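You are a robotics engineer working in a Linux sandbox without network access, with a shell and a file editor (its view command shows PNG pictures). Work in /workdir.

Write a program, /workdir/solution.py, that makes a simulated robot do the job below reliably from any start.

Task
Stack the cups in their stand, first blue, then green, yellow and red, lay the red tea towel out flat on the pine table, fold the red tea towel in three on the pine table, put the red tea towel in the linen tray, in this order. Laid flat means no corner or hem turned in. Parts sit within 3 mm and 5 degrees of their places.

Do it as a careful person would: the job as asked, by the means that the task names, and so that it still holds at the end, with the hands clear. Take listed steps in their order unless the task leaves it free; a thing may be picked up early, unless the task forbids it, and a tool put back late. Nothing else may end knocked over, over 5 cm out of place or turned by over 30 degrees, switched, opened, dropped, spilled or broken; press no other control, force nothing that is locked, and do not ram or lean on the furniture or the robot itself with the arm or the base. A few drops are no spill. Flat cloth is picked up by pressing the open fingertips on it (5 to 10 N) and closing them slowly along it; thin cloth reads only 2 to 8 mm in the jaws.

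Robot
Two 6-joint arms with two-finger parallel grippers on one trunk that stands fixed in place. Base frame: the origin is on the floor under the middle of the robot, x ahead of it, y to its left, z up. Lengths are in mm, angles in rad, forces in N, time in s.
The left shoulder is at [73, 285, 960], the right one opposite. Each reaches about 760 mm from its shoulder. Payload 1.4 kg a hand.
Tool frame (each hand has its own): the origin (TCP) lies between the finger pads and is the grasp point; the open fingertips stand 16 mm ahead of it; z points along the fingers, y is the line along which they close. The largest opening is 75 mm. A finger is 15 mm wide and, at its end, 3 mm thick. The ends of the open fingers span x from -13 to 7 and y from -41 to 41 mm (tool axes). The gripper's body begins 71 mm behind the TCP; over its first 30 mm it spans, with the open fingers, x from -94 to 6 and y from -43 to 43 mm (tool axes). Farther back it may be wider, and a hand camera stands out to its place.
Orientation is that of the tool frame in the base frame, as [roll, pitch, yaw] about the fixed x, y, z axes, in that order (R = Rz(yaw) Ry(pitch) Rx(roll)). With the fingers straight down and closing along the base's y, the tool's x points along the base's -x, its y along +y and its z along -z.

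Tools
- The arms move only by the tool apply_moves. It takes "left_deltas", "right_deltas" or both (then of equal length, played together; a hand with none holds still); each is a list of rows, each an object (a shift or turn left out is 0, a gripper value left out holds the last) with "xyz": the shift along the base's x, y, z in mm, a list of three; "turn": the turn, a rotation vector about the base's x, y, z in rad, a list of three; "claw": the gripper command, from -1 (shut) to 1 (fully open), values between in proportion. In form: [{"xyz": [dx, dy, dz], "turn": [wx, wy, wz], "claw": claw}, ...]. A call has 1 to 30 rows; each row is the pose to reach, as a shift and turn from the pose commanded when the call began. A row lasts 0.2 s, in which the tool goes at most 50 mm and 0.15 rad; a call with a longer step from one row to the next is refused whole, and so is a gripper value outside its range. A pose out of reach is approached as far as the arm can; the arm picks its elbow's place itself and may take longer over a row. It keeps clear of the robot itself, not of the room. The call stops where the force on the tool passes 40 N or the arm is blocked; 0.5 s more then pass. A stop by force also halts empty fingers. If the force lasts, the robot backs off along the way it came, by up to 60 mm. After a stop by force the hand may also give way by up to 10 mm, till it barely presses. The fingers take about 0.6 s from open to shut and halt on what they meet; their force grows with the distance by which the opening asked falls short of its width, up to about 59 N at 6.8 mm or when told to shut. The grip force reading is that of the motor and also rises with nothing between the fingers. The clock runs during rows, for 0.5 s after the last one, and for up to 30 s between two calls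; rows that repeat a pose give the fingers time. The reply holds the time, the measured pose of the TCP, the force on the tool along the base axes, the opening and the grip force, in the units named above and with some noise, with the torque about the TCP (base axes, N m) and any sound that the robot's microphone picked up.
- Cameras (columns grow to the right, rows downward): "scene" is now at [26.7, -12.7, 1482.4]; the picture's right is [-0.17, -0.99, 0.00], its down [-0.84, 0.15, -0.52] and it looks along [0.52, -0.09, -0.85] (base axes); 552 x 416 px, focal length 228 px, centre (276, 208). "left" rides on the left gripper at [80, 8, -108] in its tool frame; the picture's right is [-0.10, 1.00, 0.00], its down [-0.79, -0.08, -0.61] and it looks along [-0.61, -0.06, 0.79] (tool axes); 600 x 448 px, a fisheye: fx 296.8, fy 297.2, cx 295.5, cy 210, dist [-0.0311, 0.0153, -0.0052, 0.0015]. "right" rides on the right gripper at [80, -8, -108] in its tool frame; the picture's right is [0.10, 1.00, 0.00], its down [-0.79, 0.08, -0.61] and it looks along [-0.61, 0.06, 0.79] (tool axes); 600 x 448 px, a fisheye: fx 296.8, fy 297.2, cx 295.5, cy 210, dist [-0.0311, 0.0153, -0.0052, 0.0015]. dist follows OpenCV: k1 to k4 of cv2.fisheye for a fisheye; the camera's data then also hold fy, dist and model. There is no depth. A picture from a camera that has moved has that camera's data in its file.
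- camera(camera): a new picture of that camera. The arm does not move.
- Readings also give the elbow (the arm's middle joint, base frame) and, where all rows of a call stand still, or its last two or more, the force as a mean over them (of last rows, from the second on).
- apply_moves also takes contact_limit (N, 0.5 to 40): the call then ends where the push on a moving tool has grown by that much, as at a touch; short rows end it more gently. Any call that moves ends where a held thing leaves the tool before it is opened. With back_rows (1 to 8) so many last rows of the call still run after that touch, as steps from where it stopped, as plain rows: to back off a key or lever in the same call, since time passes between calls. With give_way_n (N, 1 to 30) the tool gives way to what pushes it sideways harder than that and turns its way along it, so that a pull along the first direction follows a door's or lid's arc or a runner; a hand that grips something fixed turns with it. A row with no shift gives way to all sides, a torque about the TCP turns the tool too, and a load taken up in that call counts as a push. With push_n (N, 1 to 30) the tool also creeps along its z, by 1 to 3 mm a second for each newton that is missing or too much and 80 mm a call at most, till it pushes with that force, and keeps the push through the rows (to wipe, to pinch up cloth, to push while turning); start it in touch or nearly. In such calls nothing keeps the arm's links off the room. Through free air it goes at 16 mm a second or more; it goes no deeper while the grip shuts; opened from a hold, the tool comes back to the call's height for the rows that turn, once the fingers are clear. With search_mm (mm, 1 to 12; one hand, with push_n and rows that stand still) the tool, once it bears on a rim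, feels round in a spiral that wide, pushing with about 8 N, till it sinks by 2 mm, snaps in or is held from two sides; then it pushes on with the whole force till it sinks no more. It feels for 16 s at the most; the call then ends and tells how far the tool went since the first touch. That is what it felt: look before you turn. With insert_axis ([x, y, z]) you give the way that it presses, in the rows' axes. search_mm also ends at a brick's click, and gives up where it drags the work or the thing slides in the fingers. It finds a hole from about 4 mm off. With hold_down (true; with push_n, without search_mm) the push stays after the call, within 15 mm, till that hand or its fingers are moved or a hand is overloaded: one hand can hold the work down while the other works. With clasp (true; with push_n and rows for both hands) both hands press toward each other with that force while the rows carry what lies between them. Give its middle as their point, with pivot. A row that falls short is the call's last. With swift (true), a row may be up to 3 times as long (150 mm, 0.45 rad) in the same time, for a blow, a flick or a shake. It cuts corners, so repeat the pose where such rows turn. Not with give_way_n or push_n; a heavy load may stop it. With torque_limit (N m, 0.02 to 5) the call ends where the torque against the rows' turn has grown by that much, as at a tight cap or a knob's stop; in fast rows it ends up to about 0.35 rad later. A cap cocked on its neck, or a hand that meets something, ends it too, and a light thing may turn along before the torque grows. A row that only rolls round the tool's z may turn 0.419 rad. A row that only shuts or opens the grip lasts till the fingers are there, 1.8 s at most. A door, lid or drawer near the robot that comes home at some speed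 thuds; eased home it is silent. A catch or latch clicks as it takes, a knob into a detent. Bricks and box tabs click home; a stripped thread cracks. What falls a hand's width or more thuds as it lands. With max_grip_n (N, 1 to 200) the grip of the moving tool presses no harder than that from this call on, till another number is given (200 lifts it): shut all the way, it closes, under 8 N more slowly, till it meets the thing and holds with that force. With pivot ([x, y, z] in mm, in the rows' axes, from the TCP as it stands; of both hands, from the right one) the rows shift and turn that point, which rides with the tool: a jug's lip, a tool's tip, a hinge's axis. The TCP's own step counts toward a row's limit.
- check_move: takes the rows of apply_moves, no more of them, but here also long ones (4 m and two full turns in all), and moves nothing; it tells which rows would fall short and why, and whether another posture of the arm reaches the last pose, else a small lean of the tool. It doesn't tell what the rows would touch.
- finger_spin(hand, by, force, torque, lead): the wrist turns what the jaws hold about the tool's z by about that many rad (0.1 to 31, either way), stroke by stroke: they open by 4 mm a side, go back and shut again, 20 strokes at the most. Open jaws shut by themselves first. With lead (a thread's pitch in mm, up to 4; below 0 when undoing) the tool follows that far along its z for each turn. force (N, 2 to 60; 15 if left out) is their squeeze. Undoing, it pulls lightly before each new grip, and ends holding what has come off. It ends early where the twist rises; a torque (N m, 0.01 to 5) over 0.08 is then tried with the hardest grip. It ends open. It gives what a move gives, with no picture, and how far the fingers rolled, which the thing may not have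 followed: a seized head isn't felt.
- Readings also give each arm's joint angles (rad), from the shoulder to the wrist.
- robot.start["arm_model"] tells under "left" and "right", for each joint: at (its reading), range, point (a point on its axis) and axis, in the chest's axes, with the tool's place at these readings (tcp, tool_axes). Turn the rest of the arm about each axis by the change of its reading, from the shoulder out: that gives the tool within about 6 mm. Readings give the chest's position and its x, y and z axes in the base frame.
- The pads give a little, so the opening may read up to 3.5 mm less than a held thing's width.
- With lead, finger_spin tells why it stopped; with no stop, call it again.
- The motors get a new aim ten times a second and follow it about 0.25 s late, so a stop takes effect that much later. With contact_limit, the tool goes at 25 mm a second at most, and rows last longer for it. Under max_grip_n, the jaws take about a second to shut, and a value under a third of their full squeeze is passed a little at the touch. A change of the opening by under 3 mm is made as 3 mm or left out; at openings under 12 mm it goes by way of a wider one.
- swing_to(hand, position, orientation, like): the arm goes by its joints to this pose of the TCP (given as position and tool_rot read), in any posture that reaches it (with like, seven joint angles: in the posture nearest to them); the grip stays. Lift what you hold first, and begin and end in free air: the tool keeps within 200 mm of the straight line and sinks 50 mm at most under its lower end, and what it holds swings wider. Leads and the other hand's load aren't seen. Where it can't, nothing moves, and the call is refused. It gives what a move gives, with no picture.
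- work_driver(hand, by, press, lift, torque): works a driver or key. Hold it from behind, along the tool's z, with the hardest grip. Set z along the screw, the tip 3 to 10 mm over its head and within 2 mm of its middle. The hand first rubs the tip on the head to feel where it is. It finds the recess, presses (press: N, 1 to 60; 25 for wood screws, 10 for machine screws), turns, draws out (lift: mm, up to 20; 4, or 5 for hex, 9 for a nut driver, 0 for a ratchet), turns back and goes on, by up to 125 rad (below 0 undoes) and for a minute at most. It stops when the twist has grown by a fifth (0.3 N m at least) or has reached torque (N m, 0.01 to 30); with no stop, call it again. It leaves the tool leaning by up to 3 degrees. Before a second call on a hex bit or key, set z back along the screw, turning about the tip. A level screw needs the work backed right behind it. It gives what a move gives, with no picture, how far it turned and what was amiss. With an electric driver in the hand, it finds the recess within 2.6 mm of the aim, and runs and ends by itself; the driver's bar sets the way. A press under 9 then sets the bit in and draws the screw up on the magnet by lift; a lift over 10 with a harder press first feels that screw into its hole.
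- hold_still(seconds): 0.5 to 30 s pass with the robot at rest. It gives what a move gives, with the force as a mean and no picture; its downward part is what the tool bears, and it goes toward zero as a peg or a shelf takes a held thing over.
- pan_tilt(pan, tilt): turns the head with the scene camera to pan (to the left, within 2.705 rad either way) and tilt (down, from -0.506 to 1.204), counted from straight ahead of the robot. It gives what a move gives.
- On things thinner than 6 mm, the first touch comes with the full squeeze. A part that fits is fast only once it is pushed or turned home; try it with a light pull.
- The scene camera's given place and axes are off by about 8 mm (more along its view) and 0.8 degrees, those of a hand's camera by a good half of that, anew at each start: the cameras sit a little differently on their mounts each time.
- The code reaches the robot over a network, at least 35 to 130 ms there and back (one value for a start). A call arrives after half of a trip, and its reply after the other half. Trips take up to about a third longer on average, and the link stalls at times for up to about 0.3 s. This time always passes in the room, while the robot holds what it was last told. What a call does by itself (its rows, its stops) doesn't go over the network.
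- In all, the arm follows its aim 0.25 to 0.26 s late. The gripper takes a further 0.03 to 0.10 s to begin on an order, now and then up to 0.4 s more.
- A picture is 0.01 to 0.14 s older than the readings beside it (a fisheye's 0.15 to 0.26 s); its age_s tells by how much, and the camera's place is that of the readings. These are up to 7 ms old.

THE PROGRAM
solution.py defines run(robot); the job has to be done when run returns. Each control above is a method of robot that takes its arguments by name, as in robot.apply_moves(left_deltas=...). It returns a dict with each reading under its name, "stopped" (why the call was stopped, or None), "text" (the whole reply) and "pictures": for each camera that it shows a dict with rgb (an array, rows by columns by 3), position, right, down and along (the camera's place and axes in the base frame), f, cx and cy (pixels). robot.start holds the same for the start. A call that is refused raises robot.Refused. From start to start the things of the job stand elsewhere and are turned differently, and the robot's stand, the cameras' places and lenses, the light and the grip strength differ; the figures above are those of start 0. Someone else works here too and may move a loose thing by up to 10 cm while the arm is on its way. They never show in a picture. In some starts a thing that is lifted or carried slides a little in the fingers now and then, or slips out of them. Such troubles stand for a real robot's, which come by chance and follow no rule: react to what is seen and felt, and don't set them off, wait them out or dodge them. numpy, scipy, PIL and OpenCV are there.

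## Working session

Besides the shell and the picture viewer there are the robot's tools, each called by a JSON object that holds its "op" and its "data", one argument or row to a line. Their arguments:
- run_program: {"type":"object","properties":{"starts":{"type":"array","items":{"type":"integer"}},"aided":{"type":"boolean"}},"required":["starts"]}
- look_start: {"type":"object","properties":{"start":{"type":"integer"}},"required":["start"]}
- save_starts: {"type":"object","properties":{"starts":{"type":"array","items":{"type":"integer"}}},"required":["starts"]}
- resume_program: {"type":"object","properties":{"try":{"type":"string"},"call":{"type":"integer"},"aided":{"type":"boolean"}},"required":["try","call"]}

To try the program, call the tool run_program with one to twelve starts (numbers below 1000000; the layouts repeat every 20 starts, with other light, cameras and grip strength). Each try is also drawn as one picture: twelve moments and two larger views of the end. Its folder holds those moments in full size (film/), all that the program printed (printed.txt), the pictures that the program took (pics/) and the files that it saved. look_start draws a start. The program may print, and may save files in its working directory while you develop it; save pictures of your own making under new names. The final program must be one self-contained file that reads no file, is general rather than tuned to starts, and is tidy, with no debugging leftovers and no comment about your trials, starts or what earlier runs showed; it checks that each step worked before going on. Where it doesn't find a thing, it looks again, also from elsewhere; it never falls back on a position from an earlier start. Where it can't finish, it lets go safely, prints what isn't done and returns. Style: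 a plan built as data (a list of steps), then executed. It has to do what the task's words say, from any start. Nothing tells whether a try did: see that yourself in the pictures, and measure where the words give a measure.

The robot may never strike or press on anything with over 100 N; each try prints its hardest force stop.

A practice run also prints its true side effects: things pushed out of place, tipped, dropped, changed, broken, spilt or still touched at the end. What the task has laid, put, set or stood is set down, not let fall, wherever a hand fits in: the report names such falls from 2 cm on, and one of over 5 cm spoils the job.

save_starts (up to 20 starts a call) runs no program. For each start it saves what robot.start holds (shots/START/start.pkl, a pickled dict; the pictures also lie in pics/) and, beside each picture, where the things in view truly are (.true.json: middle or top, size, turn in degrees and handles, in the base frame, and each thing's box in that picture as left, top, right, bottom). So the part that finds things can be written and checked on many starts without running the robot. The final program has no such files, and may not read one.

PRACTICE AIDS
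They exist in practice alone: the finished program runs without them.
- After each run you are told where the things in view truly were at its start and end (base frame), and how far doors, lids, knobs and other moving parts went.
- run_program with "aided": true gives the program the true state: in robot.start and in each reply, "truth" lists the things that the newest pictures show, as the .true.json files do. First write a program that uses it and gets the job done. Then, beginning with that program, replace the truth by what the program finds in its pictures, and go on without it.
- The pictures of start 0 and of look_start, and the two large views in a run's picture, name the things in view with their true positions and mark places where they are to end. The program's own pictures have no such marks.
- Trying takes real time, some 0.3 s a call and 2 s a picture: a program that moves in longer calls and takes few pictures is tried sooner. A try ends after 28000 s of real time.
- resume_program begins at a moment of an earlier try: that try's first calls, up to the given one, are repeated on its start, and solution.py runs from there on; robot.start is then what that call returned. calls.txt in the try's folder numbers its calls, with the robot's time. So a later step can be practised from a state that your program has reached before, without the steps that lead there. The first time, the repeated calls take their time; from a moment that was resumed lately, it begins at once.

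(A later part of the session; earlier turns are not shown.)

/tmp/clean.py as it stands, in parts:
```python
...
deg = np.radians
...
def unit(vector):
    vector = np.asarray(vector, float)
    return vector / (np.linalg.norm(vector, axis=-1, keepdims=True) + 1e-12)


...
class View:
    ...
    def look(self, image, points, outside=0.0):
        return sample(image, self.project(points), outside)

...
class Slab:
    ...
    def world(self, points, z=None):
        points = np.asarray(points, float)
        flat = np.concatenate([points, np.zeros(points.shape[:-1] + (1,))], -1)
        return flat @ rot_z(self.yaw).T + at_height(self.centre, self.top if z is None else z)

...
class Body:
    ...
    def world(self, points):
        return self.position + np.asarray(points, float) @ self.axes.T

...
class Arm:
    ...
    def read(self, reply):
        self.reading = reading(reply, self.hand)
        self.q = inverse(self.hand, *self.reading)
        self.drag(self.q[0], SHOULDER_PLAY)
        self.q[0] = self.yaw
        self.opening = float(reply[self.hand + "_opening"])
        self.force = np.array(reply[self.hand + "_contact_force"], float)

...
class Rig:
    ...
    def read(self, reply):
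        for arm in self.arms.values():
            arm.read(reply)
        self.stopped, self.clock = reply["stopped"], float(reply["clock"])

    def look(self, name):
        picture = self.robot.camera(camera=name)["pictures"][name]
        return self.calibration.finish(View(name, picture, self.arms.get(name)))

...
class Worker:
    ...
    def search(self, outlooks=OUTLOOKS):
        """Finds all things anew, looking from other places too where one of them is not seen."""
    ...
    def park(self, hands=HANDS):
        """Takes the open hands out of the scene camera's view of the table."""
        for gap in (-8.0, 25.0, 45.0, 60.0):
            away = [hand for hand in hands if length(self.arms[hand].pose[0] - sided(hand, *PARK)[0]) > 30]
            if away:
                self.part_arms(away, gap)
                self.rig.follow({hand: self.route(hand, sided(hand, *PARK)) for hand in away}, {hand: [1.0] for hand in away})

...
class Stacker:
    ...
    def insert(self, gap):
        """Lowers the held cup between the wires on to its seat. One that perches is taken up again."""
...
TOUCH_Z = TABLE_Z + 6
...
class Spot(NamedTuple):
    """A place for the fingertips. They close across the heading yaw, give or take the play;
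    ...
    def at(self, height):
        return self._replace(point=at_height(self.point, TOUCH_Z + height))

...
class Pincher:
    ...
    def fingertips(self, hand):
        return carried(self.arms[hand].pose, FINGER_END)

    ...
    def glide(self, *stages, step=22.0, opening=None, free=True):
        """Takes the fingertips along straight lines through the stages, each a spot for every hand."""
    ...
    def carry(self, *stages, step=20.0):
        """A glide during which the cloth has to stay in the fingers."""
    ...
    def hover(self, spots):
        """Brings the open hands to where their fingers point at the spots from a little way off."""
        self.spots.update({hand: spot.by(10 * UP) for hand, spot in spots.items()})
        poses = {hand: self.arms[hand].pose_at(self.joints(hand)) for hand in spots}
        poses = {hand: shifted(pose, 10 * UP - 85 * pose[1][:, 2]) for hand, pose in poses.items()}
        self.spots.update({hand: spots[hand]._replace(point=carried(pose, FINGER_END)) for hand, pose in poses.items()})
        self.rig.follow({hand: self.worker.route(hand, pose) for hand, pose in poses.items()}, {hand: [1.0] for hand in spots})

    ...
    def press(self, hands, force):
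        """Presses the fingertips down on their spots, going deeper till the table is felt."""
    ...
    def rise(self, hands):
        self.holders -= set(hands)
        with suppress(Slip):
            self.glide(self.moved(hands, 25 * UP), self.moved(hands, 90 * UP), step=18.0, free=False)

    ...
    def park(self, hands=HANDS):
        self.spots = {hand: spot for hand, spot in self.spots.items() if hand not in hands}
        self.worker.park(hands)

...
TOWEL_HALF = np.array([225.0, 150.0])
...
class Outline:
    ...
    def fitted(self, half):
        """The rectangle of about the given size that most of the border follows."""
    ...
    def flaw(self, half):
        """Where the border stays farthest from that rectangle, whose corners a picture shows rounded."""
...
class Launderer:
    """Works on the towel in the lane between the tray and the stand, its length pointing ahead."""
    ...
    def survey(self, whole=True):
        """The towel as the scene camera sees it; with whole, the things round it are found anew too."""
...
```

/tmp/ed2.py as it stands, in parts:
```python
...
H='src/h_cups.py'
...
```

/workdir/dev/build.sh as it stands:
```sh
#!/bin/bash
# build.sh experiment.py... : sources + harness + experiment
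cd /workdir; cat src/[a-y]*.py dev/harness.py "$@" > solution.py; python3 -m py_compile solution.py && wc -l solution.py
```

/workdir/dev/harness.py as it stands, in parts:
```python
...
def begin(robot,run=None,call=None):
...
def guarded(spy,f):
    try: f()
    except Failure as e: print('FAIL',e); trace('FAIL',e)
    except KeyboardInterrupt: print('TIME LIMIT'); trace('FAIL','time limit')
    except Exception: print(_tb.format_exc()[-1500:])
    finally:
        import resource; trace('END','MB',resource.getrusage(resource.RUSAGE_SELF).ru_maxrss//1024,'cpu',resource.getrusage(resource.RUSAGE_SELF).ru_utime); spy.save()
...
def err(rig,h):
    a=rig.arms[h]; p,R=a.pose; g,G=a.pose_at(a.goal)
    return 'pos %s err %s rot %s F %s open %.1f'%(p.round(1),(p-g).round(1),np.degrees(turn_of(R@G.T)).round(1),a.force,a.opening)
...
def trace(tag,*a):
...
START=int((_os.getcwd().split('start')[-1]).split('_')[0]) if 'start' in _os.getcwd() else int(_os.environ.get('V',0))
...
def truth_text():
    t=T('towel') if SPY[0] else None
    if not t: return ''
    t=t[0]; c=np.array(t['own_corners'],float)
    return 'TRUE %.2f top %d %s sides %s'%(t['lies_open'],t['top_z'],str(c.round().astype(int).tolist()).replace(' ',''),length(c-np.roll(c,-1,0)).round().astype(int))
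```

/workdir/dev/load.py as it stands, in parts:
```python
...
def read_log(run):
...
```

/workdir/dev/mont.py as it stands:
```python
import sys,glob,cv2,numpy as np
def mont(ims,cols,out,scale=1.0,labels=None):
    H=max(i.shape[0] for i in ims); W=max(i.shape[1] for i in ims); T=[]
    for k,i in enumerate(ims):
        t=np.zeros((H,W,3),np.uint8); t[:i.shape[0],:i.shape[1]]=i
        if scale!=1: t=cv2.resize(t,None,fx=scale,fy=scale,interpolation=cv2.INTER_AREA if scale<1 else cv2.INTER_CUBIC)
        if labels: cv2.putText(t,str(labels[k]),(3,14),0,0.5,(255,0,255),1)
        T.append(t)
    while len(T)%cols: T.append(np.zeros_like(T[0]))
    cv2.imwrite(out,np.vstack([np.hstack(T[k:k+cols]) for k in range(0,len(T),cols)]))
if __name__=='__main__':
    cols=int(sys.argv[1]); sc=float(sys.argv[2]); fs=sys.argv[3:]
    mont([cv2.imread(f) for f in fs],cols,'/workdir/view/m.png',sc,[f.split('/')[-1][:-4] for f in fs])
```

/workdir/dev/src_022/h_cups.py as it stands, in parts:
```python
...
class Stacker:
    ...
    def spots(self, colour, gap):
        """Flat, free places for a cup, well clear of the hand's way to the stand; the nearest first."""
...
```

```bash
cd /workdir && cat dev/e17.py; cat dev/e14.py; sed -n 1,175p src/f_motion.py; grep -n "def claw_for" -A4 src/h_cups.py
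```

```text
CASES={157:('042_start157',334),158:('042_start158',420),159:('042_start159',389),153:('042_start153',453)}
def run(robot):
    spy,w=begin(robot,*CASES[START])
    def f():
        l=Launderer(w); l.put_away(); print('ok')
    guarded(spy,f)
def run(robot):
    spy,w=begin(robot); spy.limit=1900
    def f():
        plan=make_plan(w); undone=execute(plan); print('undone',undone)
        if len(undone)>3 and w.room and w.room.stand and w.room.tray: print('undone',execute(plan[5:]))
    guarded(spy,f)


# ---------------------------------------------------------------- motion

ROW_SHIFT, ROW_TURN, CALL_ROWS = 48.0, 0.145, 30


def reading(reply, hand):
    return (np.array(reply[hand + "_position"], float),
            Rotation.from_euler("xyz", reply[hand + "_tool_rot"]).as_matrix())


class Arm:
    """One arm's state. Joint angles are as read; poses are in the world."""

    def __init__(self, hand, reply, calibration):
        self.hand, self.calibration = hand, calibration
        self.aim = reading(reply, hand)
        self.lag = {1: JOINT_FRICTION.copy(), -1: -JOINT_FRICTION}
        self.claw = 1.0
        self.yaw = inverse(hand, *self.aim)[0]
        self.read(reply)
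        self.goal = self.q

    def drag(self, motor, play):
        """The arm follows the shoulder's upright joint only once the play in it is used up."""
        self.yaw = np.clip(self.yaw, motor - play, motor + play)

    def read(self, reply):
        self.reading = reading(reply, self.hand)
        self.q = inverse(self.hand, *self.reading)
        self.drag(self.q[0], SHOULDER_PLAY)
        self.q[0] = self.yaw
        self.opening = float(reply[self.hand + "_opening"])
        self.force = np.array(reply[self.hand + "_contact_force"], float)

    def pose_at(self, q):
        return self.calibration.pose(self.hand, q)

    @property
    def pose(self):
        return self.pose_at(self.q)

    def solve(self, pose):
        return self.calibration.readings(self.hand, pose)

    def reaches(self, pose, margin=0.03):
        return joint_margin(self.solve(pose)) > margin

    def line(self, poses, step):
        """Joint angles along straight lines through the poses, from where the arm was last sent."""
        track, last = [], self.pose_at(self.goal)
        for pose in poses:
            count = max(length(pose[0] - last[0]) / step, length(turn_of(pose[1] @ last[1].T)) * 250 / step)
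            track += [self.solve(between(last, pose, t)) for t in np.linspace(0, 1, int(count) + 2)[1:]]
            last = pose
        return track

    def aims(self, track):
        """Joint aims that make the joints follow the track in spite of their friction."""
        aims, at, way = [], self.q.copy(), np.zeros(6)
        lead = inverse(self.hand, *self.aim) - self.q
        for q in track:
            moves = np.abs(q - at) > 0.0006
            way = np.where(moves, np.sign(q - at), way)
            at = np.where(moves, q, at)
            lead = np.where(way > 0, self.lag[1], np.where(way < 0, self.lag[-1], lead))
            aims.append(np.clip(at + lead, JOINT_LOW - [0, 0, 0.1, 0, 0, 0] + 0.004, JOINT_HIGH - 0.004))
        return aims, way

    def learn(self, way):
        """Updates each joint's lag from where it came to rest."""
        lag = inverse(self.hand, *self.aim) - self.q
        for sign in (1, -1):
            change = np.where(way == sign, np.clip(lag - self.lag[sign], -0.015, 0.015), 0)
            self.lag[sign] = np.clip(self.lag[sign] + change, -0.06, 0.06)
            self.lag[-sign] = self.lag[-sign] + 0.5 * change
        middle = (self.lag[1] + self.lag[-1]) / 2
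        half = np.clip((self.lag[1] - self.lag[-1]) / 2, 0.4 * JOINT_FRICTION, 2.2 * JOINT_FRICTION)
        self.lag = {1: middle + half, -1: middle - half}


class Rig:
    """The robot: moves in world poses and takes calibrated pictures."""

    def __init__(self, robot):
        self.robot = robot
        self.calibration = Calibration()
        self.arms = {hand: Arm(hand, robot.start, self.calibration) for hand in HANDS}
        self.stopped, self.clock = None, 0.0

    def read(self, reply):
        for arm in self.arms.values():
            arm.read(reply)
        self.stopped, self.clock = reply["stopped"], float(reply["clock"])

    def look(self, name):
        picture = self.robot.camera(camera=name)["pictures"][name]
        return self.calibration.finish(View(name, picture, self.arms.get(name)))

    def send(self, aims, claws=None, **options):
        """Plays lists of joint aims, one list for each hand that moves. False if it was cut short."""
        count = max(map(len, aims.values()))
        poses = {h: [self.arms[h].aim] + [forward(h, a[min(i, len(a) - 1)]) for i in range(count)]
                 for h, a in aims.items()}
        rows = []
        for i in range(count):
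            parts = max(max(length(p[i + 1][0] - p[i][0]) / ROW_SHIFT,
                            length(turn_of(p[i + 1][1] @ p[i][1].T)) / ROW_TURN) for p in poses.values())
            for share in np.linspace(0, 1, int(parts) + 2)[1:]:
                rows.append({h: (between(p[i], p[i + 1], share),
                                 claws[h][min(i, len(claws[h]) - 1)] if claws and h in claws else None)
                             for h, p in poses.items()})
        for first in range(0, len(rows), CALL_ROWS):
            if not self.call(rows[first:first + CALL_ROWS], options):
                return False
        return True

    def call(self, rows, options):
        deltas = {}
        for hand in rows[0]:
            for row in rows:
                self.arms[hand].drag(inverse(hand, *row[hand][0])[0], JOINT_FRICTION[0])
            position, axes = self.arms[hand].aim
            deltas[hand + "_deltas"] = [
                {"xyz": (pose[0] - position).tolist(), "turn": turn_of(pose[1] @ axes.T).tolist(),
                 **({} if claw is None else {"claw": float(claw)})} for pose, claw in (row[hand] for row in rows)]
        reply = self.robot.apply_moves(**deltas, **options)
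        self.read(reply)
        short = False
        for hand, (pose, claw) in rows[-1].items():
            arm = self.arms[hand]
            arm.aim, arm.claw = pose, arm.claw if claw is None else claw
            short = short or np.abs(inverse(hand, *pose) - arm.q).max() > 0.2
        for hand in rows[0]:
            if self.stopped or short or hand + " hand out of reach" in reply["text"]:
                self.resume(self.arms[hand])
        return not (self.stopped or short)

    def resume(self, arm):
        """After a stop or a row that fell short the robot's own aim is unknown:
        a swing to where the arm is sets it anew."""
        position, axes = arm.reading
        arm.aim, arm.goal = (position, axes), arm.q
        stopped = self.stopped
        try:
            self.read(self.robot.swing_to(hand=arm.hand, position=position.tolist(),
                                          orientation=Rotation.from_matrix(axes).as_euler("xyz").tolist()))
        except self.robot.Refused:
            pass
        self.stopped = stopped

    def follow(self, tracks, claws=None, free=True):
        """Moves along joint tracks; free tells that nothing but friction holds the hands back."""
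        planned = {hand: self.arms[hand].aims(track + track[-1:]) for hand, track in tracks.items()}
        for hand, track in tracks.items():
            self.arms[hand].goal = track[-1]
        done = self.send({hand: aims for hand, (aims, _) in planned.items()}, claws)
        if done and free:
            for hand, (_, way) in planned.items():
                self.arms[hand].learn(way)
        return done

    def move(self, hand, *poses, step=28.0, claw=None, free=True):
        """Straight lines through the poses, step mm a row."""
        return self.follow({hand: self.arms[hand].line(poses, step)}, None if claw is None else {hand: [claw]}, free)

    def settle(self, hand, tolerance=1.2, tries=3):
        """Corrects what friction left between the arm and its goal."""
        arm = self.arms[hand]
        for _ in range(tries):
            (position, axes), (goal, goal_axes) = arm.pose, arm.pose_at(arm.goal)
            if length(position - goal) < tolerance and length(turn_of(axes @ goal_axes.T)) < 0.008 * tolerance:
                return
            self.follow({hand: [arm.goal]})
12:def claw_for(opening):
13-    return min(opening / 37.5 - 1, 1.0)
14-
15-
16-def pose_on(body, grip):
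```

```bash
cd /workdir && cat > dev/curls.py <<'EOF'
# curls.py RUN...: per corner, after each lay-out, its height and shortfall (truth)
import sys,re,glob,numpy as np
for run in sys.argv[1:]:
  for d in sorted(glob.glob('/workdir/runs/%s_*'%run)):
    try: L=open(d+'/trace.txt').read().splitlines()
    except Exception: continue
    last=None; out=[]
    for l in L:
        p=l.split()
        if len(p)>3 and p[2]=='DO': last=p[3]
        if len(p)>3 and p[2]=='SURVEY' and 'TRUE' in l and last=='away':
            last=None
            m=re.search(r'TRUE ([\d.]+) top (\d+) (\[\[.*?\]\])',l); op=float(m[1]); c=np.array(eval(m[3]),float)
            if op<0.9: continue
            far=np.argsort(-c[:,0])[:2]
            out.append('%s:'%p[0]+','.join('%s%d'%('F' if k in far else 'n',c[k,2]-741) for k in range(4)))
    print(d.split('/')[-1],' '.join(out))
EOF
python3 dev/curls.py 039 040 041 042 048
```

```text
039_start140 
039_start141 269:F13,n4,n0,F0
039_start142 373:F0,n10,n0,F3 421:F0,n11,n0,F0 460:F0,n11,n0,F0
039_start143 412:F0,n11,n1,F0 479:F0,n10,n0,F0
039_start144 635:F0,n0,n15,F0
039_start145 282:F0,n0,n0,F0
039_start146 655:F0,n0,n17,F12 712:F0,n0,n2,F9
039_start147 313:n5,F2,F0,n0
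039_start148 665:F1,n11,n12,F0
039_start149 732:n5,F0,F0,n0
039_start150 330:n14,F0,F0,n10
039_start151 405:F15,n11,n0,F15 511:n16,F9,F0,n0 548:n7,F10,F0,n0
040_start160 
040_start161 
040_start162 
040_start164 
040_start166 
040_start172 
041_start143 
041_start146 
041_start148 
041_start149 
041_start160 
041_start172 
042_start152 
042_start153 362:F0,n10,n0,F0 401:F0,n0,n0,F10
042_start154 282:n0,F2,F0,n22 323:n0,F2,F0,n3
042_start155 287:n5,F1,F0,n0
042_start156 288:n15,F0,F0,n0 342:n0,F0,F0,n0
042_start157 289:F0,n6,n0,F1
042_start158 326:F0,n0,n8,F0 366:F11,n0,n6,F0
042_start159 345:F0,n6,n0,F0 489:n0,F5,F1,n0 532:n0,F1,F0,n0
042_start163 320:F1,n0,n4,F0 375:F2,n0,n0,F0
042_start169 687:F5,n0,n7,F0
042_start171 351:F0,n0,n1,F8
042_start180 
048_start152 398:n7,F0,F0,n0
048_start181 427:F2,n22,n6,F0
048_start182 293:n1,F0,F4,n23 394:n2,F3,F10,n18
048_start184 541:n0,F7,F7,n14 629:n0,F6,F0,n16 893:F3,n0,n7,F0
048_start185 495:n5,F0,F4,n0 534:n3,F0,F0,n0 606:n3,F0,F8,n0
048_start186 436:n9,F0,F5,n15 532:n10,F0,F1,n2 792:F6,n0,n0,F0
048_start187 912:F7,n11,n0,F13
048_start188 354:n4,F0,F5,n15
048_start190 285:F0,n0,n0,F0 467:n0,F8,F1,n0 760:F0,n17,n10,F10
048_start193 258:n18,F2,F0,n19 303:n8,F0,F0,n12 420:n9,F6,F0,n11
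048_start197 336:n0,F0,F6,n28 608:F1,n0,n3,F7
048_start199 310:n1,F1,F0,n9 349:n0,F0,F0,n3 591:F13,n0,n0,F3
```

```bash
cd /workdir && sed -i 's/    return min(opening \/ 37.5 - 1, 1.0)/    return np.clip(opening \/ 37.5 - 1, -1.0, 1.0)/' src/h_cups.py && cat > dev/e18.py <<'EOF'
CASES={193:('048_start193',258),182:('048_start182',309),184:('048_start184',550)}
def run(robot):
    spy,w=begin(robot,*CASES[START])
    def f():
        l=Launderer(w); H=l.hands
        def show(tag,hand):
            w.rig.look(hand); print(tag,hand,truth_text())
        o=l.survey(); print('start',o.flaw(TOWEL_HALF).gap,truth_text())
        towel=o.fitted(TOWEL_HALF)
        for hand,signs in (('left',np.array([-1,1.])),('right',np.array([-1,-1.]))):
            place=towel.world(towel.half*signs); out=unit(towel.world(signs)-towel.world([0,0]))
            yaw=towel.yaw+(deg(-45) if hand=='left' else deg(45))
            S=lambda d,h=0: Spot(place-d*out,yaw).at(h)
            H.hover({hand:S(20)}); show('before',hand)
            H.glide({hand:S(55,45)},opening=14.0); H.glide({hand:S(55,8)},step=13.0,free=False)
            H.spots[hand]=S(55); H.press([hand],4.0); z=H.fingertips(hand)[2]-TOUCH_Z; print('touch',z,err(w.rig,hand))
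            H.glide({hand:S(50,z+5)},{hand:S(10,z+5)},step=10.0,free=False); print('swept',err(w.rig,hand))
            if hand=='right':
                H.glide({hand:S(-15,z+5)},step=10.0,free=False); H.rise([hand]); H.hover({hand:S(20)}); show('brushed',hand)
                H.glide({hand:S(50,45)},opening=14.0); H.glide({hand:S(50,z+5)},{hand:S(10,z+5)},step=10.0,free=False)
            H.spots[hand]=S(10); H.press([hand],9.0); print('pressed',err(w.rig,hand))
            H.rise([hand]); H.hover({hand:S(20)}); show('after',hand)
            H.park()
        o=l.survey(); print('end',o.flaw(TOWEL_HALF).gap,truth_text())
    guarded(spy,f)
EOF
dev/build.sh dev/e18.py
```

```text
2993 solution.py
```

{"op": "resume_program", "data": {
  "try": "048_start193",
  "call": 258,
  "aided": true
}}

```text
start 193: the program ran to its end; ended at 613 s after 30 calls; force stops 0; side effects: none; picture: runs/049_start193/film.png
truly, at the start (base frame, mm): wire cup stand middle [613.0, -238.0, 815.0], turned 66.0 degrees; stacking cup middle [478.0, -339.0, 771.0], turned -104.0 degrees; stacking cup middle [368.0, -303.0, 771.0], turned 18.0 degrees; stacking cup middle [442.0, -195.0, 763.0], turned 138.0 degrees; stacking cup middle [388.0, -487.0, 767.0], turned -165.0 degrees; red tea towel middle [517.0, 10.0, 759.0], its own corners [[528.0, 118.0, 741.0], [457.0, -12.0, 742.0], [483.0, -83.0, 755.0], [610.0, 30.0, 741.0]], 20% lying open; linen tray top [530.0, 345.0, 746.0], turned -90.0 degrees; draining board middle [445.0, -375.0, 744.0], turned -90.0 degrees
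truly, at the end (base frame, mm): wire cup stand middle [615.0, -238.0, 815.0], turned 66.0 degrees; stacking cup middle [605.0, -236.0, 769.0], turned 167.0 degrees; stacking cup middle [606.0, -233.0, 808.0], turned 156.0 degrees; stacking cup middle [606.0, -233.0, 847.0], turned 156.0 degrees; stacking cup middle [606.0, -233.0, 886.0], turned 156.0 degrees; red tea towel middle [553.0, 70.0, 742.0], its own corners [[328.0, -70.0, 754.0], [769.0, -75.0, 743.0], [777.0, 209.0, 741.0], [345.0, 214.0, 757.0]], 99% lying open; pine table top [564.0, -20.0, 740.0], turned -90.0 degrees; linen tray top [530.0, 345.0, 746.0], turned -90.0 degrees; draining board middle [445.0, -375.0, 744.0], turned -90.0 degrees; linen tray middle [530.0, 345.0, 757.0], turned -90.0 degrees; door middle [-50.0, 772.0, 999.0], turned to 0.0 degrees (shut 0.0, open 100.0)
truly, parts that move: door turns from 0 (shut) to 100 (open) degrees: 0 at the start, 0 to 0 on the way, 0 at the end; door lever turns from 0 (shut) to 40 (open) degrees: -0 at the start, -0 to -0 on the way, -0 at the end
start 13.930076203787719 TRUE 0.96 top 760 [[346,-54,759],[772,-75,743],[781,208,741],[364,208,760]] sides [427 283 417 263]
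before left TRUE 0.96 top 760 [[346,-54,759],[772,-75,743],[781,208,741],[364,208,760]] sides [427 283 417 263]
touch 2.1568172038807916 pos [386.8 182.6 764.1] err [-0.8  0.2  2.2] rot [ 0.1  0.3 -0. ] F [ 1.3 -0.2  6.5] open 13.9
swept pos [355.5 215.8 769.2] err [-0.8  0.8  0.1] rot [0.2 0.1 0.2] F [ 1.3 -1.  -0.7] open 13.9
pressed pos [356.5 212.9 764. ] err [-0.1 -1.3  1.8] rot [-0.3  0.4 -0. ] F [ 0.2  1.4 10.9] open 13.9
after left TRUE 0.98 top 759 [[342,-55,759],[772,-75,743],[782,211,741],[352,222,757]] sides [431 286 430 277]
before right TRUE 0.98 top 759 [[342,-55,759],[772,-75,743],[782,211,741],[352,222,757]] sides [431 286 430 277]
touch 2.804525096692146 pos [378.7 -21.9 764.8] err [-1.1 -0.3  2.8] rot [-0.4  0.5  0. ] F [ 0.6 -1.   4.7] open 14.3
swept pos [344.8 -52.4 767.2] err [-2.1 -0.2 -2.6] rot [-0.5  0.5  0.1] F [ 2.5  2.5 -0.5] open 14.6
brushed right TRUE 0.98 top 757 [[329,-68,754],[770,-75,743],[778,210,741],[346,215,757]] sides [441 285 432 284]
pressed pos [343.7 -53.6 763.8] err [-3.2 -1.4  1.8] rot [-0.4  0.6  0.1] F [ 0.1  1.2 12.3] open 13.9
after right TRUE 0.99 top 757 [[328,-70,754],[769,-75,743],[777,209,741],[345,214,757]] sides [441 284 432 285]
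end 8.183956336421632 TRUE 0.99 top 757 [[328,-70,754],[769,-75,743],[777,209,741],[345,214,757]] sides [441 284 432 285]
```

```bash
cd /workdir; cat dev/intray.py | head -30; grep -hE "TRAY|draw " runs/048_start{152,182,187,188,190,199}/trace.txt | cut -c1-220; python3 dev/intray.py 048
```

```text
# intray.py RUN : packet before, hanging, and in the tray
import sys,re; sys.path.insert(0,'/workdir/dev')
from load import *
ims=[];lab=[]
for d in sorted(glob.glob('/workdir/runs/%s_*'%sys.argv[1])):
    run=d.split('/')[-1]; L=open(d+'/trace.txt').read().splitlines()
    if len(sys.argv)>2 and run.split('start')[1] not in sys.argv[2:]: continue
    k=[i for i,l in enumerate(L) if 'DONE fold' in l]
    if not k: continue
    a=int(L[k[-1]].split()[0]); log,V,cal,table=cal_views(run,set(range(a,a+40))); S=[v for v in V.values() if not v.fisheye]
    def plan(v,c,z):
        ys=np.arange(c[1]+190,c[1]-190,-1.); xs=np.arange(c[0]+190,c[0]-190,-1.)
        g=np.dstack([*np.meshgrid(xs,ys,indexing='ij'),np.full((len(xs),len(ys)),z)]); px=v.project(g).astype(np.float32)
        im=cv2.remap(v.rgb[...,::-1],px[...,0],px[...,1],cv2.INTER_CUBIC).copy(); t=[t for t in v.truth or [] if 'towel' in t['name']]
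        for k,c in enumerate(t[0]['own_corners'] if t else []):
            p=(int((ys[0]-c[1])),int((xs[0]-c[0]))); cv2.circle(im,p,3,(255,255,0),1); cv2.putText(im,'%d z%d'%(k,c[2]-740),(p[0]+3,p[1]-3),0,0.4,(255,255,0),1)
        ims.append(im); lab.append('%s %d'%(run[-3:],v.idx)+(' %.2f top %d'%(t[0]['lies_open'],t[0]['top_z']) if t else ''))
    area=Slab(table.centre,table.yaw,table.half+30,CLOTH_Z)
    plan(S[0],Outline(S[0],area).rectangle().centre,745.)
    for v in S[2:4]: ims.append(cv2.resize(v.rgb[40:330,0:290,::-1],(380,380),interpolation=cv2.INTER_CUBIC)); lab.append('%d'%v.idx)
    plan(S[-1],table.centre+[-35,365],752.)
mont(ims,4,'/workdir/view/m.png',1,lab)
444 883s TRAY -12.0 0.33 [158.  307.2] 16.16 TRUE 0.34 top 768 [[568,221,767],[578,342,752],[284,360,747],[286,221,747]] sides [122 295 139 283]
490 965s TRAY 10.0 0.33 [162.9 318.3] 28.36 TRUE 0.33 top 778 [[649,287,776],[518,338,747],[355,417,759],[365,269,767]] sides [144 182 149 285]
490 965s draw -128.92 -5.01
498 979s TRAY -10.0 0.33 [163.9 307.3] 23.35 TRUE 0.33 top 771 [[635,286,749],[512,338,747],[348,419,759],[358,271,767]] sides [134 183 149 278]
959 1858s TRAY -14.0 0.33 [161.2 309.5] 21.2 TRUE 0.33 top 775 [[313,477,756],[293,332,765],[566,328,755],[573,407,758]] sides [147 273  79 269]
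407 848s TRAY -8.01 0.32 [158.2 316.2] 21.05 TRUE 0.32 top 767 [[634,164,767],[621,301,747],[424,326,754],[344,170,760]] sides [139 199 175 290]
331 690s TRAY 1.99 0.26 [156.1 261.9] 51.73 TRUE 0.26 top 780 [[536,488,747],[529,359,747],[297,324,761],[326,474,760]] sides [129 235 153 211]
331 690s draw -131.72 9.13
339 706s TRAY 2.0 0.28 [160.5 284.6] 42.88 TRUE 0.29 top 776 [[536,488,747],[529,359,747],[277,325,747],[310,472,747]] sides [129 254 151 227]
339 706s draw -151.0 4.89
347 721s TRAY 1.99 0.29 [161.1 286.7] 42.38 TRUE 0.29 top 776 [[536,488,747],[529,359,747],[273,325,747],[309,474,749]] sides [129 258 153 227]
513 1116s TRAY -18.0 0.31 [158.5 297. ] 38.2 TRUE 0.30 top 784 [[299,320,747],[311,465,758],[543,477,748],[567,346,747]] sides [146 233 133 269]
513 1116s draw -131.28 -0.95
521 1133s TRAY -16.0 0.32 [155.7 305.8] 32.8 TRUE 0.31 top 784 [[283,317,747],[298,465,755],[534,479,748],[559,348,747]] sides [149 237 133 278]
521 1133s draw -149.08 -3.99
529 1148s TRAY -16.0 0.32 [157.5 305.9] 33.02 TRUE 0.32 top 784 [[282,318,747],[299,466,755],[534,479,748],[559,348,747]] sides [149 235 133 279]
815 1842s TRAY 5.58 0.33 [157.7 322.6] 21.34 TRUE 0.34 top 777 [[598,481,765],[559,342,777],[299,345,768],[309,463,752]] sides [145 260 119 290]
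815 1842s draw -127.4 0.9
823 1858s TRAY -6.0 0.34 [156.6 325.6] 20.95 TRUE 0.35 top 779 [[597,480,747],[550,345,779],[283,344,765],[301,465,753]] sides [146 267 123 296]
635 1375s TRAY -10.87 0.33 [162.2 312.8] 24.37 TRUE 0.34 top 777 [[420,474,747],[394,327,761],[674,345,759],[682,464,759]] sides [150 281 119 262]
```

View /workdir/view/m.png

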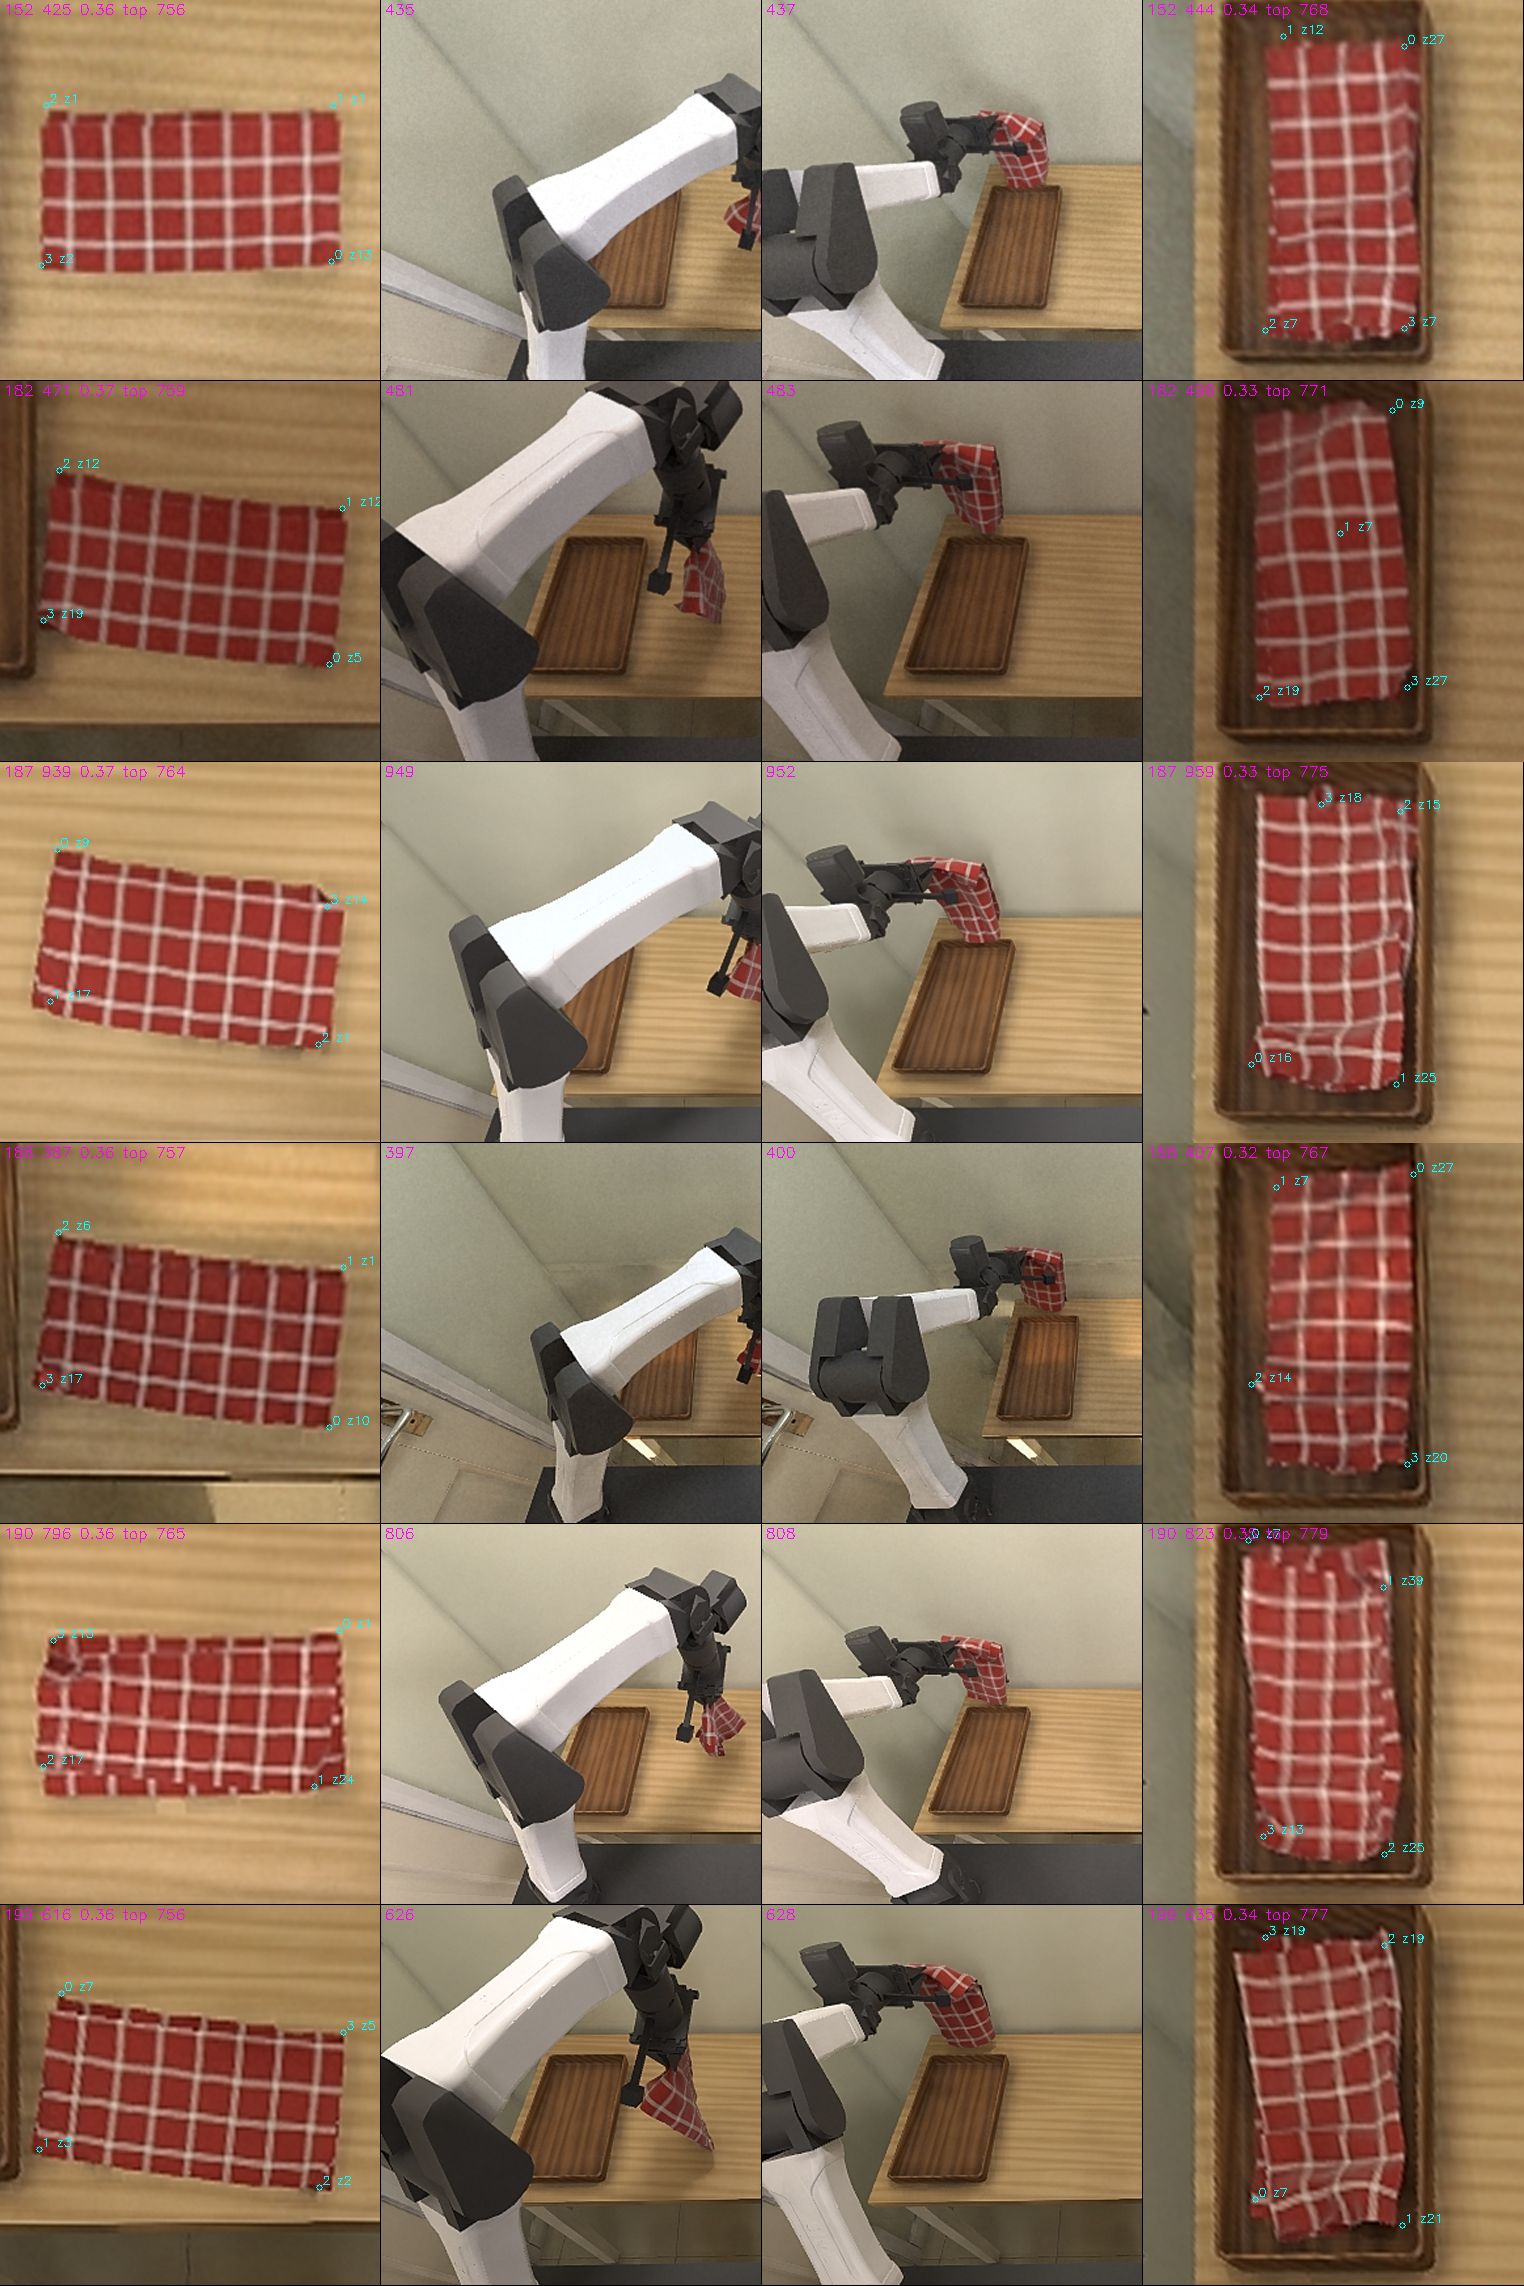

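```bash
cd /workdir && cat > dev/carry.py <<'EOF'
# carry.py RUN...: true corners relative to fingertips while the packet hangs, and at the end in the tray frame
import sys,re; sys.path.insert(0,'/workdir/dev')
from load import *
for r in sys.argv[1:]:
  for d in sorted(glob.glob('/workdir/runs/%s_*'%r)):
    run=d.split('/')[-1]; L=open(d+'/trace.txt').read().splitlines()
    ks=[int(l.split()[0]) for l in L if 'PINCH left 75.0 14' in l or 'PINCH left 81.0 15' in l]
    if not ks: continue
    log=read_log(run)
    for k in ks:
        print(run,k,[l.split()[-1] for l in L if l.startswith('%d '%k) and 'PINCH' in l])
        n=0
        for i in range(k-8,min(k+16,len(log))):
            e=log[i]
            if e is None: continue
            rep=e[-1]
            if rep.get('pictures') and 'scene' in rep['pictures'] and rep.get('truth'):
                t=[t for t in rep['truth'] if 'towel' in t['name']]; tr=[t for t in rep['truth'] if 'tray' in t['name'] and 'top' in t]
                if not t: continue
                c=np.array(t[0]['own_corners'],float); p=np.array(rep['left_position'])
                if i<k: 
                    if n==0: print('   table',i,c.round().astype(int).tolist()); n=1
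                elif p[2]>950 and abs(p[1]-c[:,1].mean())<120 and c[:,2].max()>850: print('   hang ',i,'tcp',p.round(),(c-p).round().astype(int).tolist(),'low %d'%c[:,2].min())
                elif tr: print('   tray ',i,(c-np.array(tr[0]['top'])).round().astype(int).tolist()); break
EOF
python3 dev/carry.py 042 048 2>&1 | cut -c1-200
```

```text
042_start153 442 ['4.3']
Traceback (most recent call last):
  File "/workdir/dev/carry.py", line 20, in <module>
    c=np.array(t[0]['own_corners'],float); p=np.array(rep['left_position'])
                                                      ~~~^^^^^^^^^^^^^^^^^
KeyError: 'left_position'
```

```bash
cd /workdir && python3 - <<'EOF'
import re
s=open('dev/carry.py').read()
s=s.replace("            rep=e[-1]\n","            rep=e[-1]\n            if 'left_position' in rep: p=np.array(rep['left_position'])\n").replace("; p=np.array(rep['left_position'])\n                if i<k","\n                if i<k")
open('dev/carry.py','w').write(s)
EOF
python3 dev/carry.py 042 048 2>&1 | cut -c1-200
```

```text
042_start153 442 ['4.3']
   table 434 [[508, -87, 741], [354, -85, 746], [350, 202, 742], [507, 198, 741]]
   hang  444 tcp [ 424.   42. 1035.] [[96, 34, -209], [10, -30, -240], [-58, 32, -85], [72, 8, -26]] low 795
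   hang  447 tcp [ 710.  345. 1005.] [[6, 47, -218], [62, -65, -193], [-15, -51, -66], [16, 66, -39]] low 787
   tray  453 [[155, 57, 1], [140, -64, 11], [-105, -81, 1], [-88, 52, 1]]
042_start154 358 ['4.0']
   table 350 [[326, -124, 744], [484, -125, 743], [491, 160, 741], [332, 169, 743]]
   hang  360 tcp [ 396.    2. 1039.] [[4, -19, -257], [100, -24, -238], [74, -17, -19], [-46, 45, -74]] low 782
   hang  362 tcp [ 598.  304. 1021.] [[49, -64, -226], [40, 52, -244], [34, 68, -35], [4, -70, -62]] low 777
   tray  368 [[142, -73, 14], [150, 59, 3], [-146, 81, 1], [-151, -70, 6]]
042_start155 322 ['4.0']
   table 314 [[352, -132, 750], [480, -125, 742], [494, 166, 741], [331, 161, 747]]
   hang  324 tcp [ 392.   -2. 1040.] [[22, 14, -254], [104, -53, -216], [84, -7, -22], [-44, 54, -72]] low 785
   hang  326 tcp [ 606.  307. 1023.] [[49, -65, -224], [30, 51, -229], [33, 62, -48], [-26, -65, -62]] low 794
   tray  332 [[145, -45, 13], [136, 75, 1], [-162, 66, 1], [-140, -80, 2]]
042_start156 395 ['4.4']
   table 387 [[329, -78, 761], [478, -74, 741], [485, 209, 741], [324, 210, 742]]
   hang  397 tcp [ 403.   41. 1036.] [[-19, -9, -244], [97, 16, -240], [66, 18, 4], [-60, 45, -68]] low 792
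   hang  399 tcp [ 657.  352. 1016.] [[52, -85, -198], [22, 22, -238], [19, 67, -30], [8, -48, -78]] low 778
   tray  405 [[143, -64, 12], [166, 47, 1], [-124, 77, 1], [-124, -79, 5]]
042_start157 324 ['4.8']
   table 316 [[482, -181, 741], [325, -191, 748], [304, 99, 743], [461, 105, 742]]
   hang  326 tcp [ 374.  -81. 1052.] [[44, -77, -205], [59, 33, -247], [-26, 49, -98], [68, 9, -1]] low 805
   hang  328 tcp [ 644.  254. 1032.] [[38, 73, -239], [64, -45, -232], [8, -56, -85], [28, 63, -36]] low 793
   tray  334 [[120, 92, 1], [126, -38, 17], [-109, -79, 1], [-95, 78, 1]]
042_start158 410 ['7.8']
   table 402 [[469, -148, 748], [320, -122, 757], [367, 166, 753], [496, 141, 743]]
   hang  412 tcp [ 398.   -7. 1032.] [[82, -77, -210], [16, 0, -236], [-10, 49, -48], [60, 0, -14]] low 796
   hang  414 tcp [ 609.  310. 1007.] [[32, 64, -221], [45, -63, -197], [-12, -20, -58], [26, 45, -29]] low 786
   tray  420 [[168, 65, 19], [144, -67, 9], [-131, -60, 10], [-115, 70, 7]]
042_start158 427 ['4.7']
   table 420 [[598, 360, 765], [574, 228, 755], [299, 235, 756], [315, 365, 753]]
   hang  429 tcp [ 480.  309. 1036.] [[-12, 10, -278], [60, -76, -224], [-34, -46, 9], [-36, 37, -24]] low 758
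   hang  431 tcp [ 607.  307. 1009.] [[-15, 68, -248], [22, -39, -215], [-17, -30, -41], [-3, 51, -15]] low 761
   tray  437 [[108, 72, 8], [98, -40, 7], [-141, -43, 24], [-101, 80, 20]]
042_start159 379 ['5.4']
   table 371 [[511, -13, 741], [361, -5, 758], [363, 280, 741], [520, 279, 742]]
   hang  381 tcp [ 434.  122. 1029.] [[74, -79, -195], [28, -1, -242], [-58, 47, -48], [60, 22, 0]] low 787
   hang  383 tcp [ 705.  410. 1016.] [[17, 96, -218], [48, -31, -225], [-4, -61, -66], [13, 55, -37]] low 791
   tray  389 [[160, 93, 23], [165, -16, 31], [-114, -71, 1], [-133, 69, 3]]
042_start159 396 ['5.3']
   table 389 [[690, 488, 769], [695, 379, 777], [416, 324, 747], [397, 464, 749]]
   hang  399 tcp [ 577.  428. 1029.] [[61, -37, -186], [17, 72, -219], [-51, 15, -71], [5, 60, 3]] low 810
   hang  401 tcp [ 703.  412. 1018.] [[24, 101, -229], [39, -35, -222], [-2, -51, -74], [30, 44, -47]] low 789
   tray  407 [[156, 93, 24], [148, -29, 29], [-105, -71, 1], [-82, 70, 1]]
042_start159 565 ['4.1']
   table 557 [[360, 278, 741], [517, 275, 742], [505, -12, 742], [348, -4, 741]]
   hang  567 tcp [ 430.  122. 1029.] [[-63, 36, -51], [58, 12, 5], [126, -16, -213], [7, -8, -248]] low 781
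   hang  569 tcp [ 703.  413. 1016.] [[-3, -54, -69], [19, 59, -24], [39, 83, -221], [41, -48, -227]] low 789
   tray  575 [[-135, -59, 1], [-131, 80, 2], [153, 92, 1], [155, -54, 11]]
042_start163 410 ['4.2']
   table 402 [[483, 231, 745], [324, 222, 741], [337, -69, 742], [500, -56, 741]]
   hang  412 tcp [ 405.   66. 1034.] [[61, -4, 16], [-56, 36, -68], [12, -13, -252], [135, -13, -200]] low 783
   hang  414 tcp [ 665.  406. 1006.] [[7, 63, -2], [-5, -70, -57], [30, -78, -212], [9, 65, -211]] low 794
   tray  420 [[-138, 83, 1], [-143, -68, 1], [142, -67, 17], [141, 66, 1]]
042_start169 722 ['4.0']
   table 714 [[486, 230, 746], [327, 231, 763], [329, -54, 762], [463, -44, 741]]
   hang  724 tcp [ 395.   65. 1038.] [[64, 23, -17], [-44, 60, -60], [-37, -26, -256], [67, 23, -241]] low 782
   hang  726 tcp [ 596.  406. 1023.] [[20, 55, -41], [-2, -40, -88], [62, -64, -230], [26, 47, -231]] low 792
042_start171 393 ['4.3']
   table 385 [[487, 21, 743], [345, 41, 757], [373, 329, 745], [499, 304, 750]]
   hang  395 tcp [ 408.  162. 1029.] [[90, -50, -211], [-23, -6, -222], [-50, 40, -41], [63, 13, -37]] low 807
   hang  397 tcp [ 670.  455. 1002.] [[4, 77, -202], [26, -52, -184], [-5, -33, -53], [5, 45, -39]] low 800
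   tray  403 [[162, 83, 1], [149, -58, 17], [-140, -49, 21], [-127, 66, 1]]
048_start152 433 ['4.4']
   table 425 [[333, -143, 753], [489, -145, 741], [489, 142, 741], [329, 147, 742]]
   hang  435 tcp [ 396.  -22. 1034.] [[14, -33, -256], [139, -23, -224], [76, -10, -12], [-20, 70, -68]] low 779
   hang  437 tcp [ 602.  304. 1019.] [[74, -68, -221], [-6, 38, -249], [13, 58, -44], [-8, -36, -85]] low 770
   tray  443 [[138, -74, 21], [148, 47, 6], [-146, 65, 1], [-144, -74, 1]]
048_start182 479 ['4.5']
   table 471 [[318, -46, 745], [474, -59, 752], [512, 224, 752], [362, 240, 759]]
   hang  481 tcp [ 406.   82. 1031.] [[0, -29, -252], [126, -12, -206], [52, 7, 5], [-70, 32, -57]] low 779
   hang  483 tcp [ 664.  356. 1013.] [[26, -52, -216], [35, 65, -211], [-3, 52, -10], [-28, -66, -51]] low 797
   tray  489 [[169, -58, 30], [38, -7, 1], [-125, 72, 13], [-115, -76, 21]]
048_start187 947 ['4.0']
   table 939 [[505, 134, 749], [353, 141, 757], [310, -127, 741], [448, -136, 754]]
   hang  949 tcp [ 394.  -15. 1029.] [[61, -18, 18], [-31, 54, -63], [10, -45, -246], [67, 1, -236]] low 783
   hang  952 tcp [ 615.  399. 1002.] [[8, 69, -8], [-22, -61, -46], [30, -63, -204], [-4, 16, -224]] low 777
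   tray  958 [[-117, 82, 10], [-137, -63, 19], [136, -67, 9], [143, 12, 12]]
048_start188 395 ['4.2']
   table 387 [[308, -161, 750], [468, -175, 741], [503, 110, 746], [350, 126, 757]]
   hang  397 tcp [ 387.  -46. 1039.] [[31, -34, -257], [138, -1, -211], [66, -10, 8], [-27, 63, -75]] low 782
   hang  400 tcp [ 644.  256. 1028.] [[52, -66, -230], [48, 69, -228], [31, 62, -18], [-8, -56, -74]] low 798
   tray  406 [[154, -84, 21], [141, 53, 1], [-56, 78, 8], [-136, -78, 14]]
048_start190 320 ['4.1']
   table 312 [[481, -64, 741], [325, -60, 751], [326, 230, 742], [483, 229, 741]]
   hang  322 tcp [ 395.   66. 1030.] [[61, -79, -202], [27, 13, -239], [-61, 43, -56], [55, -4, 15]] low 791
   hang  324 tcp [607. 404. 999.] [[24, 110, -213], [9, -15, -216], [-14, -59, -56], [4, 61, -1]] low 783
   tray  330 [[106, 93, 1], [99, -36, 1], [-133, -71, 15], [-104, 79, 14]]
048_start190 502 ['4.4']
   table 494 [[325, 234, 748], [484, 226, 749], [481, -60, 742], [323, -57, 743]]
   hang  504 tcp [ 395.   70. 1030.] [[-59, 59, -45], [64, -4, -8], [86, -59, -249], [0, -11, -254]] low 776
   hang  506 tcp [ 607.  404. 1003.] [[-13, -58, -64], [14, 59, -19], [-10, 61, -242], [7, -54, -213]] low 761
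   tray  512 [[-131, -75, 1], [-119, 70, 12], [113, 82, 2], [137, -49, 1]]
048_start190 804 ['4.4']
   table 796 [[491, -67, 741], [335, -42, 764], [355, 229, 757], [481, 219, 753]]
   hang  806 tcp [ 403.   66. 1032.] [[131, -15, -213], [2, -27, -226], [-39, 29, -67], [41, 13, 0]] low 806
   hang  808 tcp [ 609.  404. 1009.] [[13, 84, -210], [59, -49, -182], [-2, -35, -62], [8, 40, -21]] low 799
   tray  814 [[168, 86, 19], [129, -53, 31], [-131, -50, 22], [-121, 68, 6]]
048_start199 624 ['4.4']
   table 616 [[539, 256, 747], [383, 278, 743], [345, -2, 742], [500, -26, 745]]
   hang  626 tcp [ 432.  110. 1034.] [[75, -2, -22], [-15, 62, -63], [-26, -40, -245], [113, -4, -234]] low 789
   hang  628 tcp [ 702.  408. 1020.] [[26, 60, -43], [-4, -27, -82], [76, -71, -210], [34, 38, -247]] low 773
   tray  634 [[-110, 79, 1], [-136, -68, 15], [144, -50, 13], [152, 69, 13]]
```

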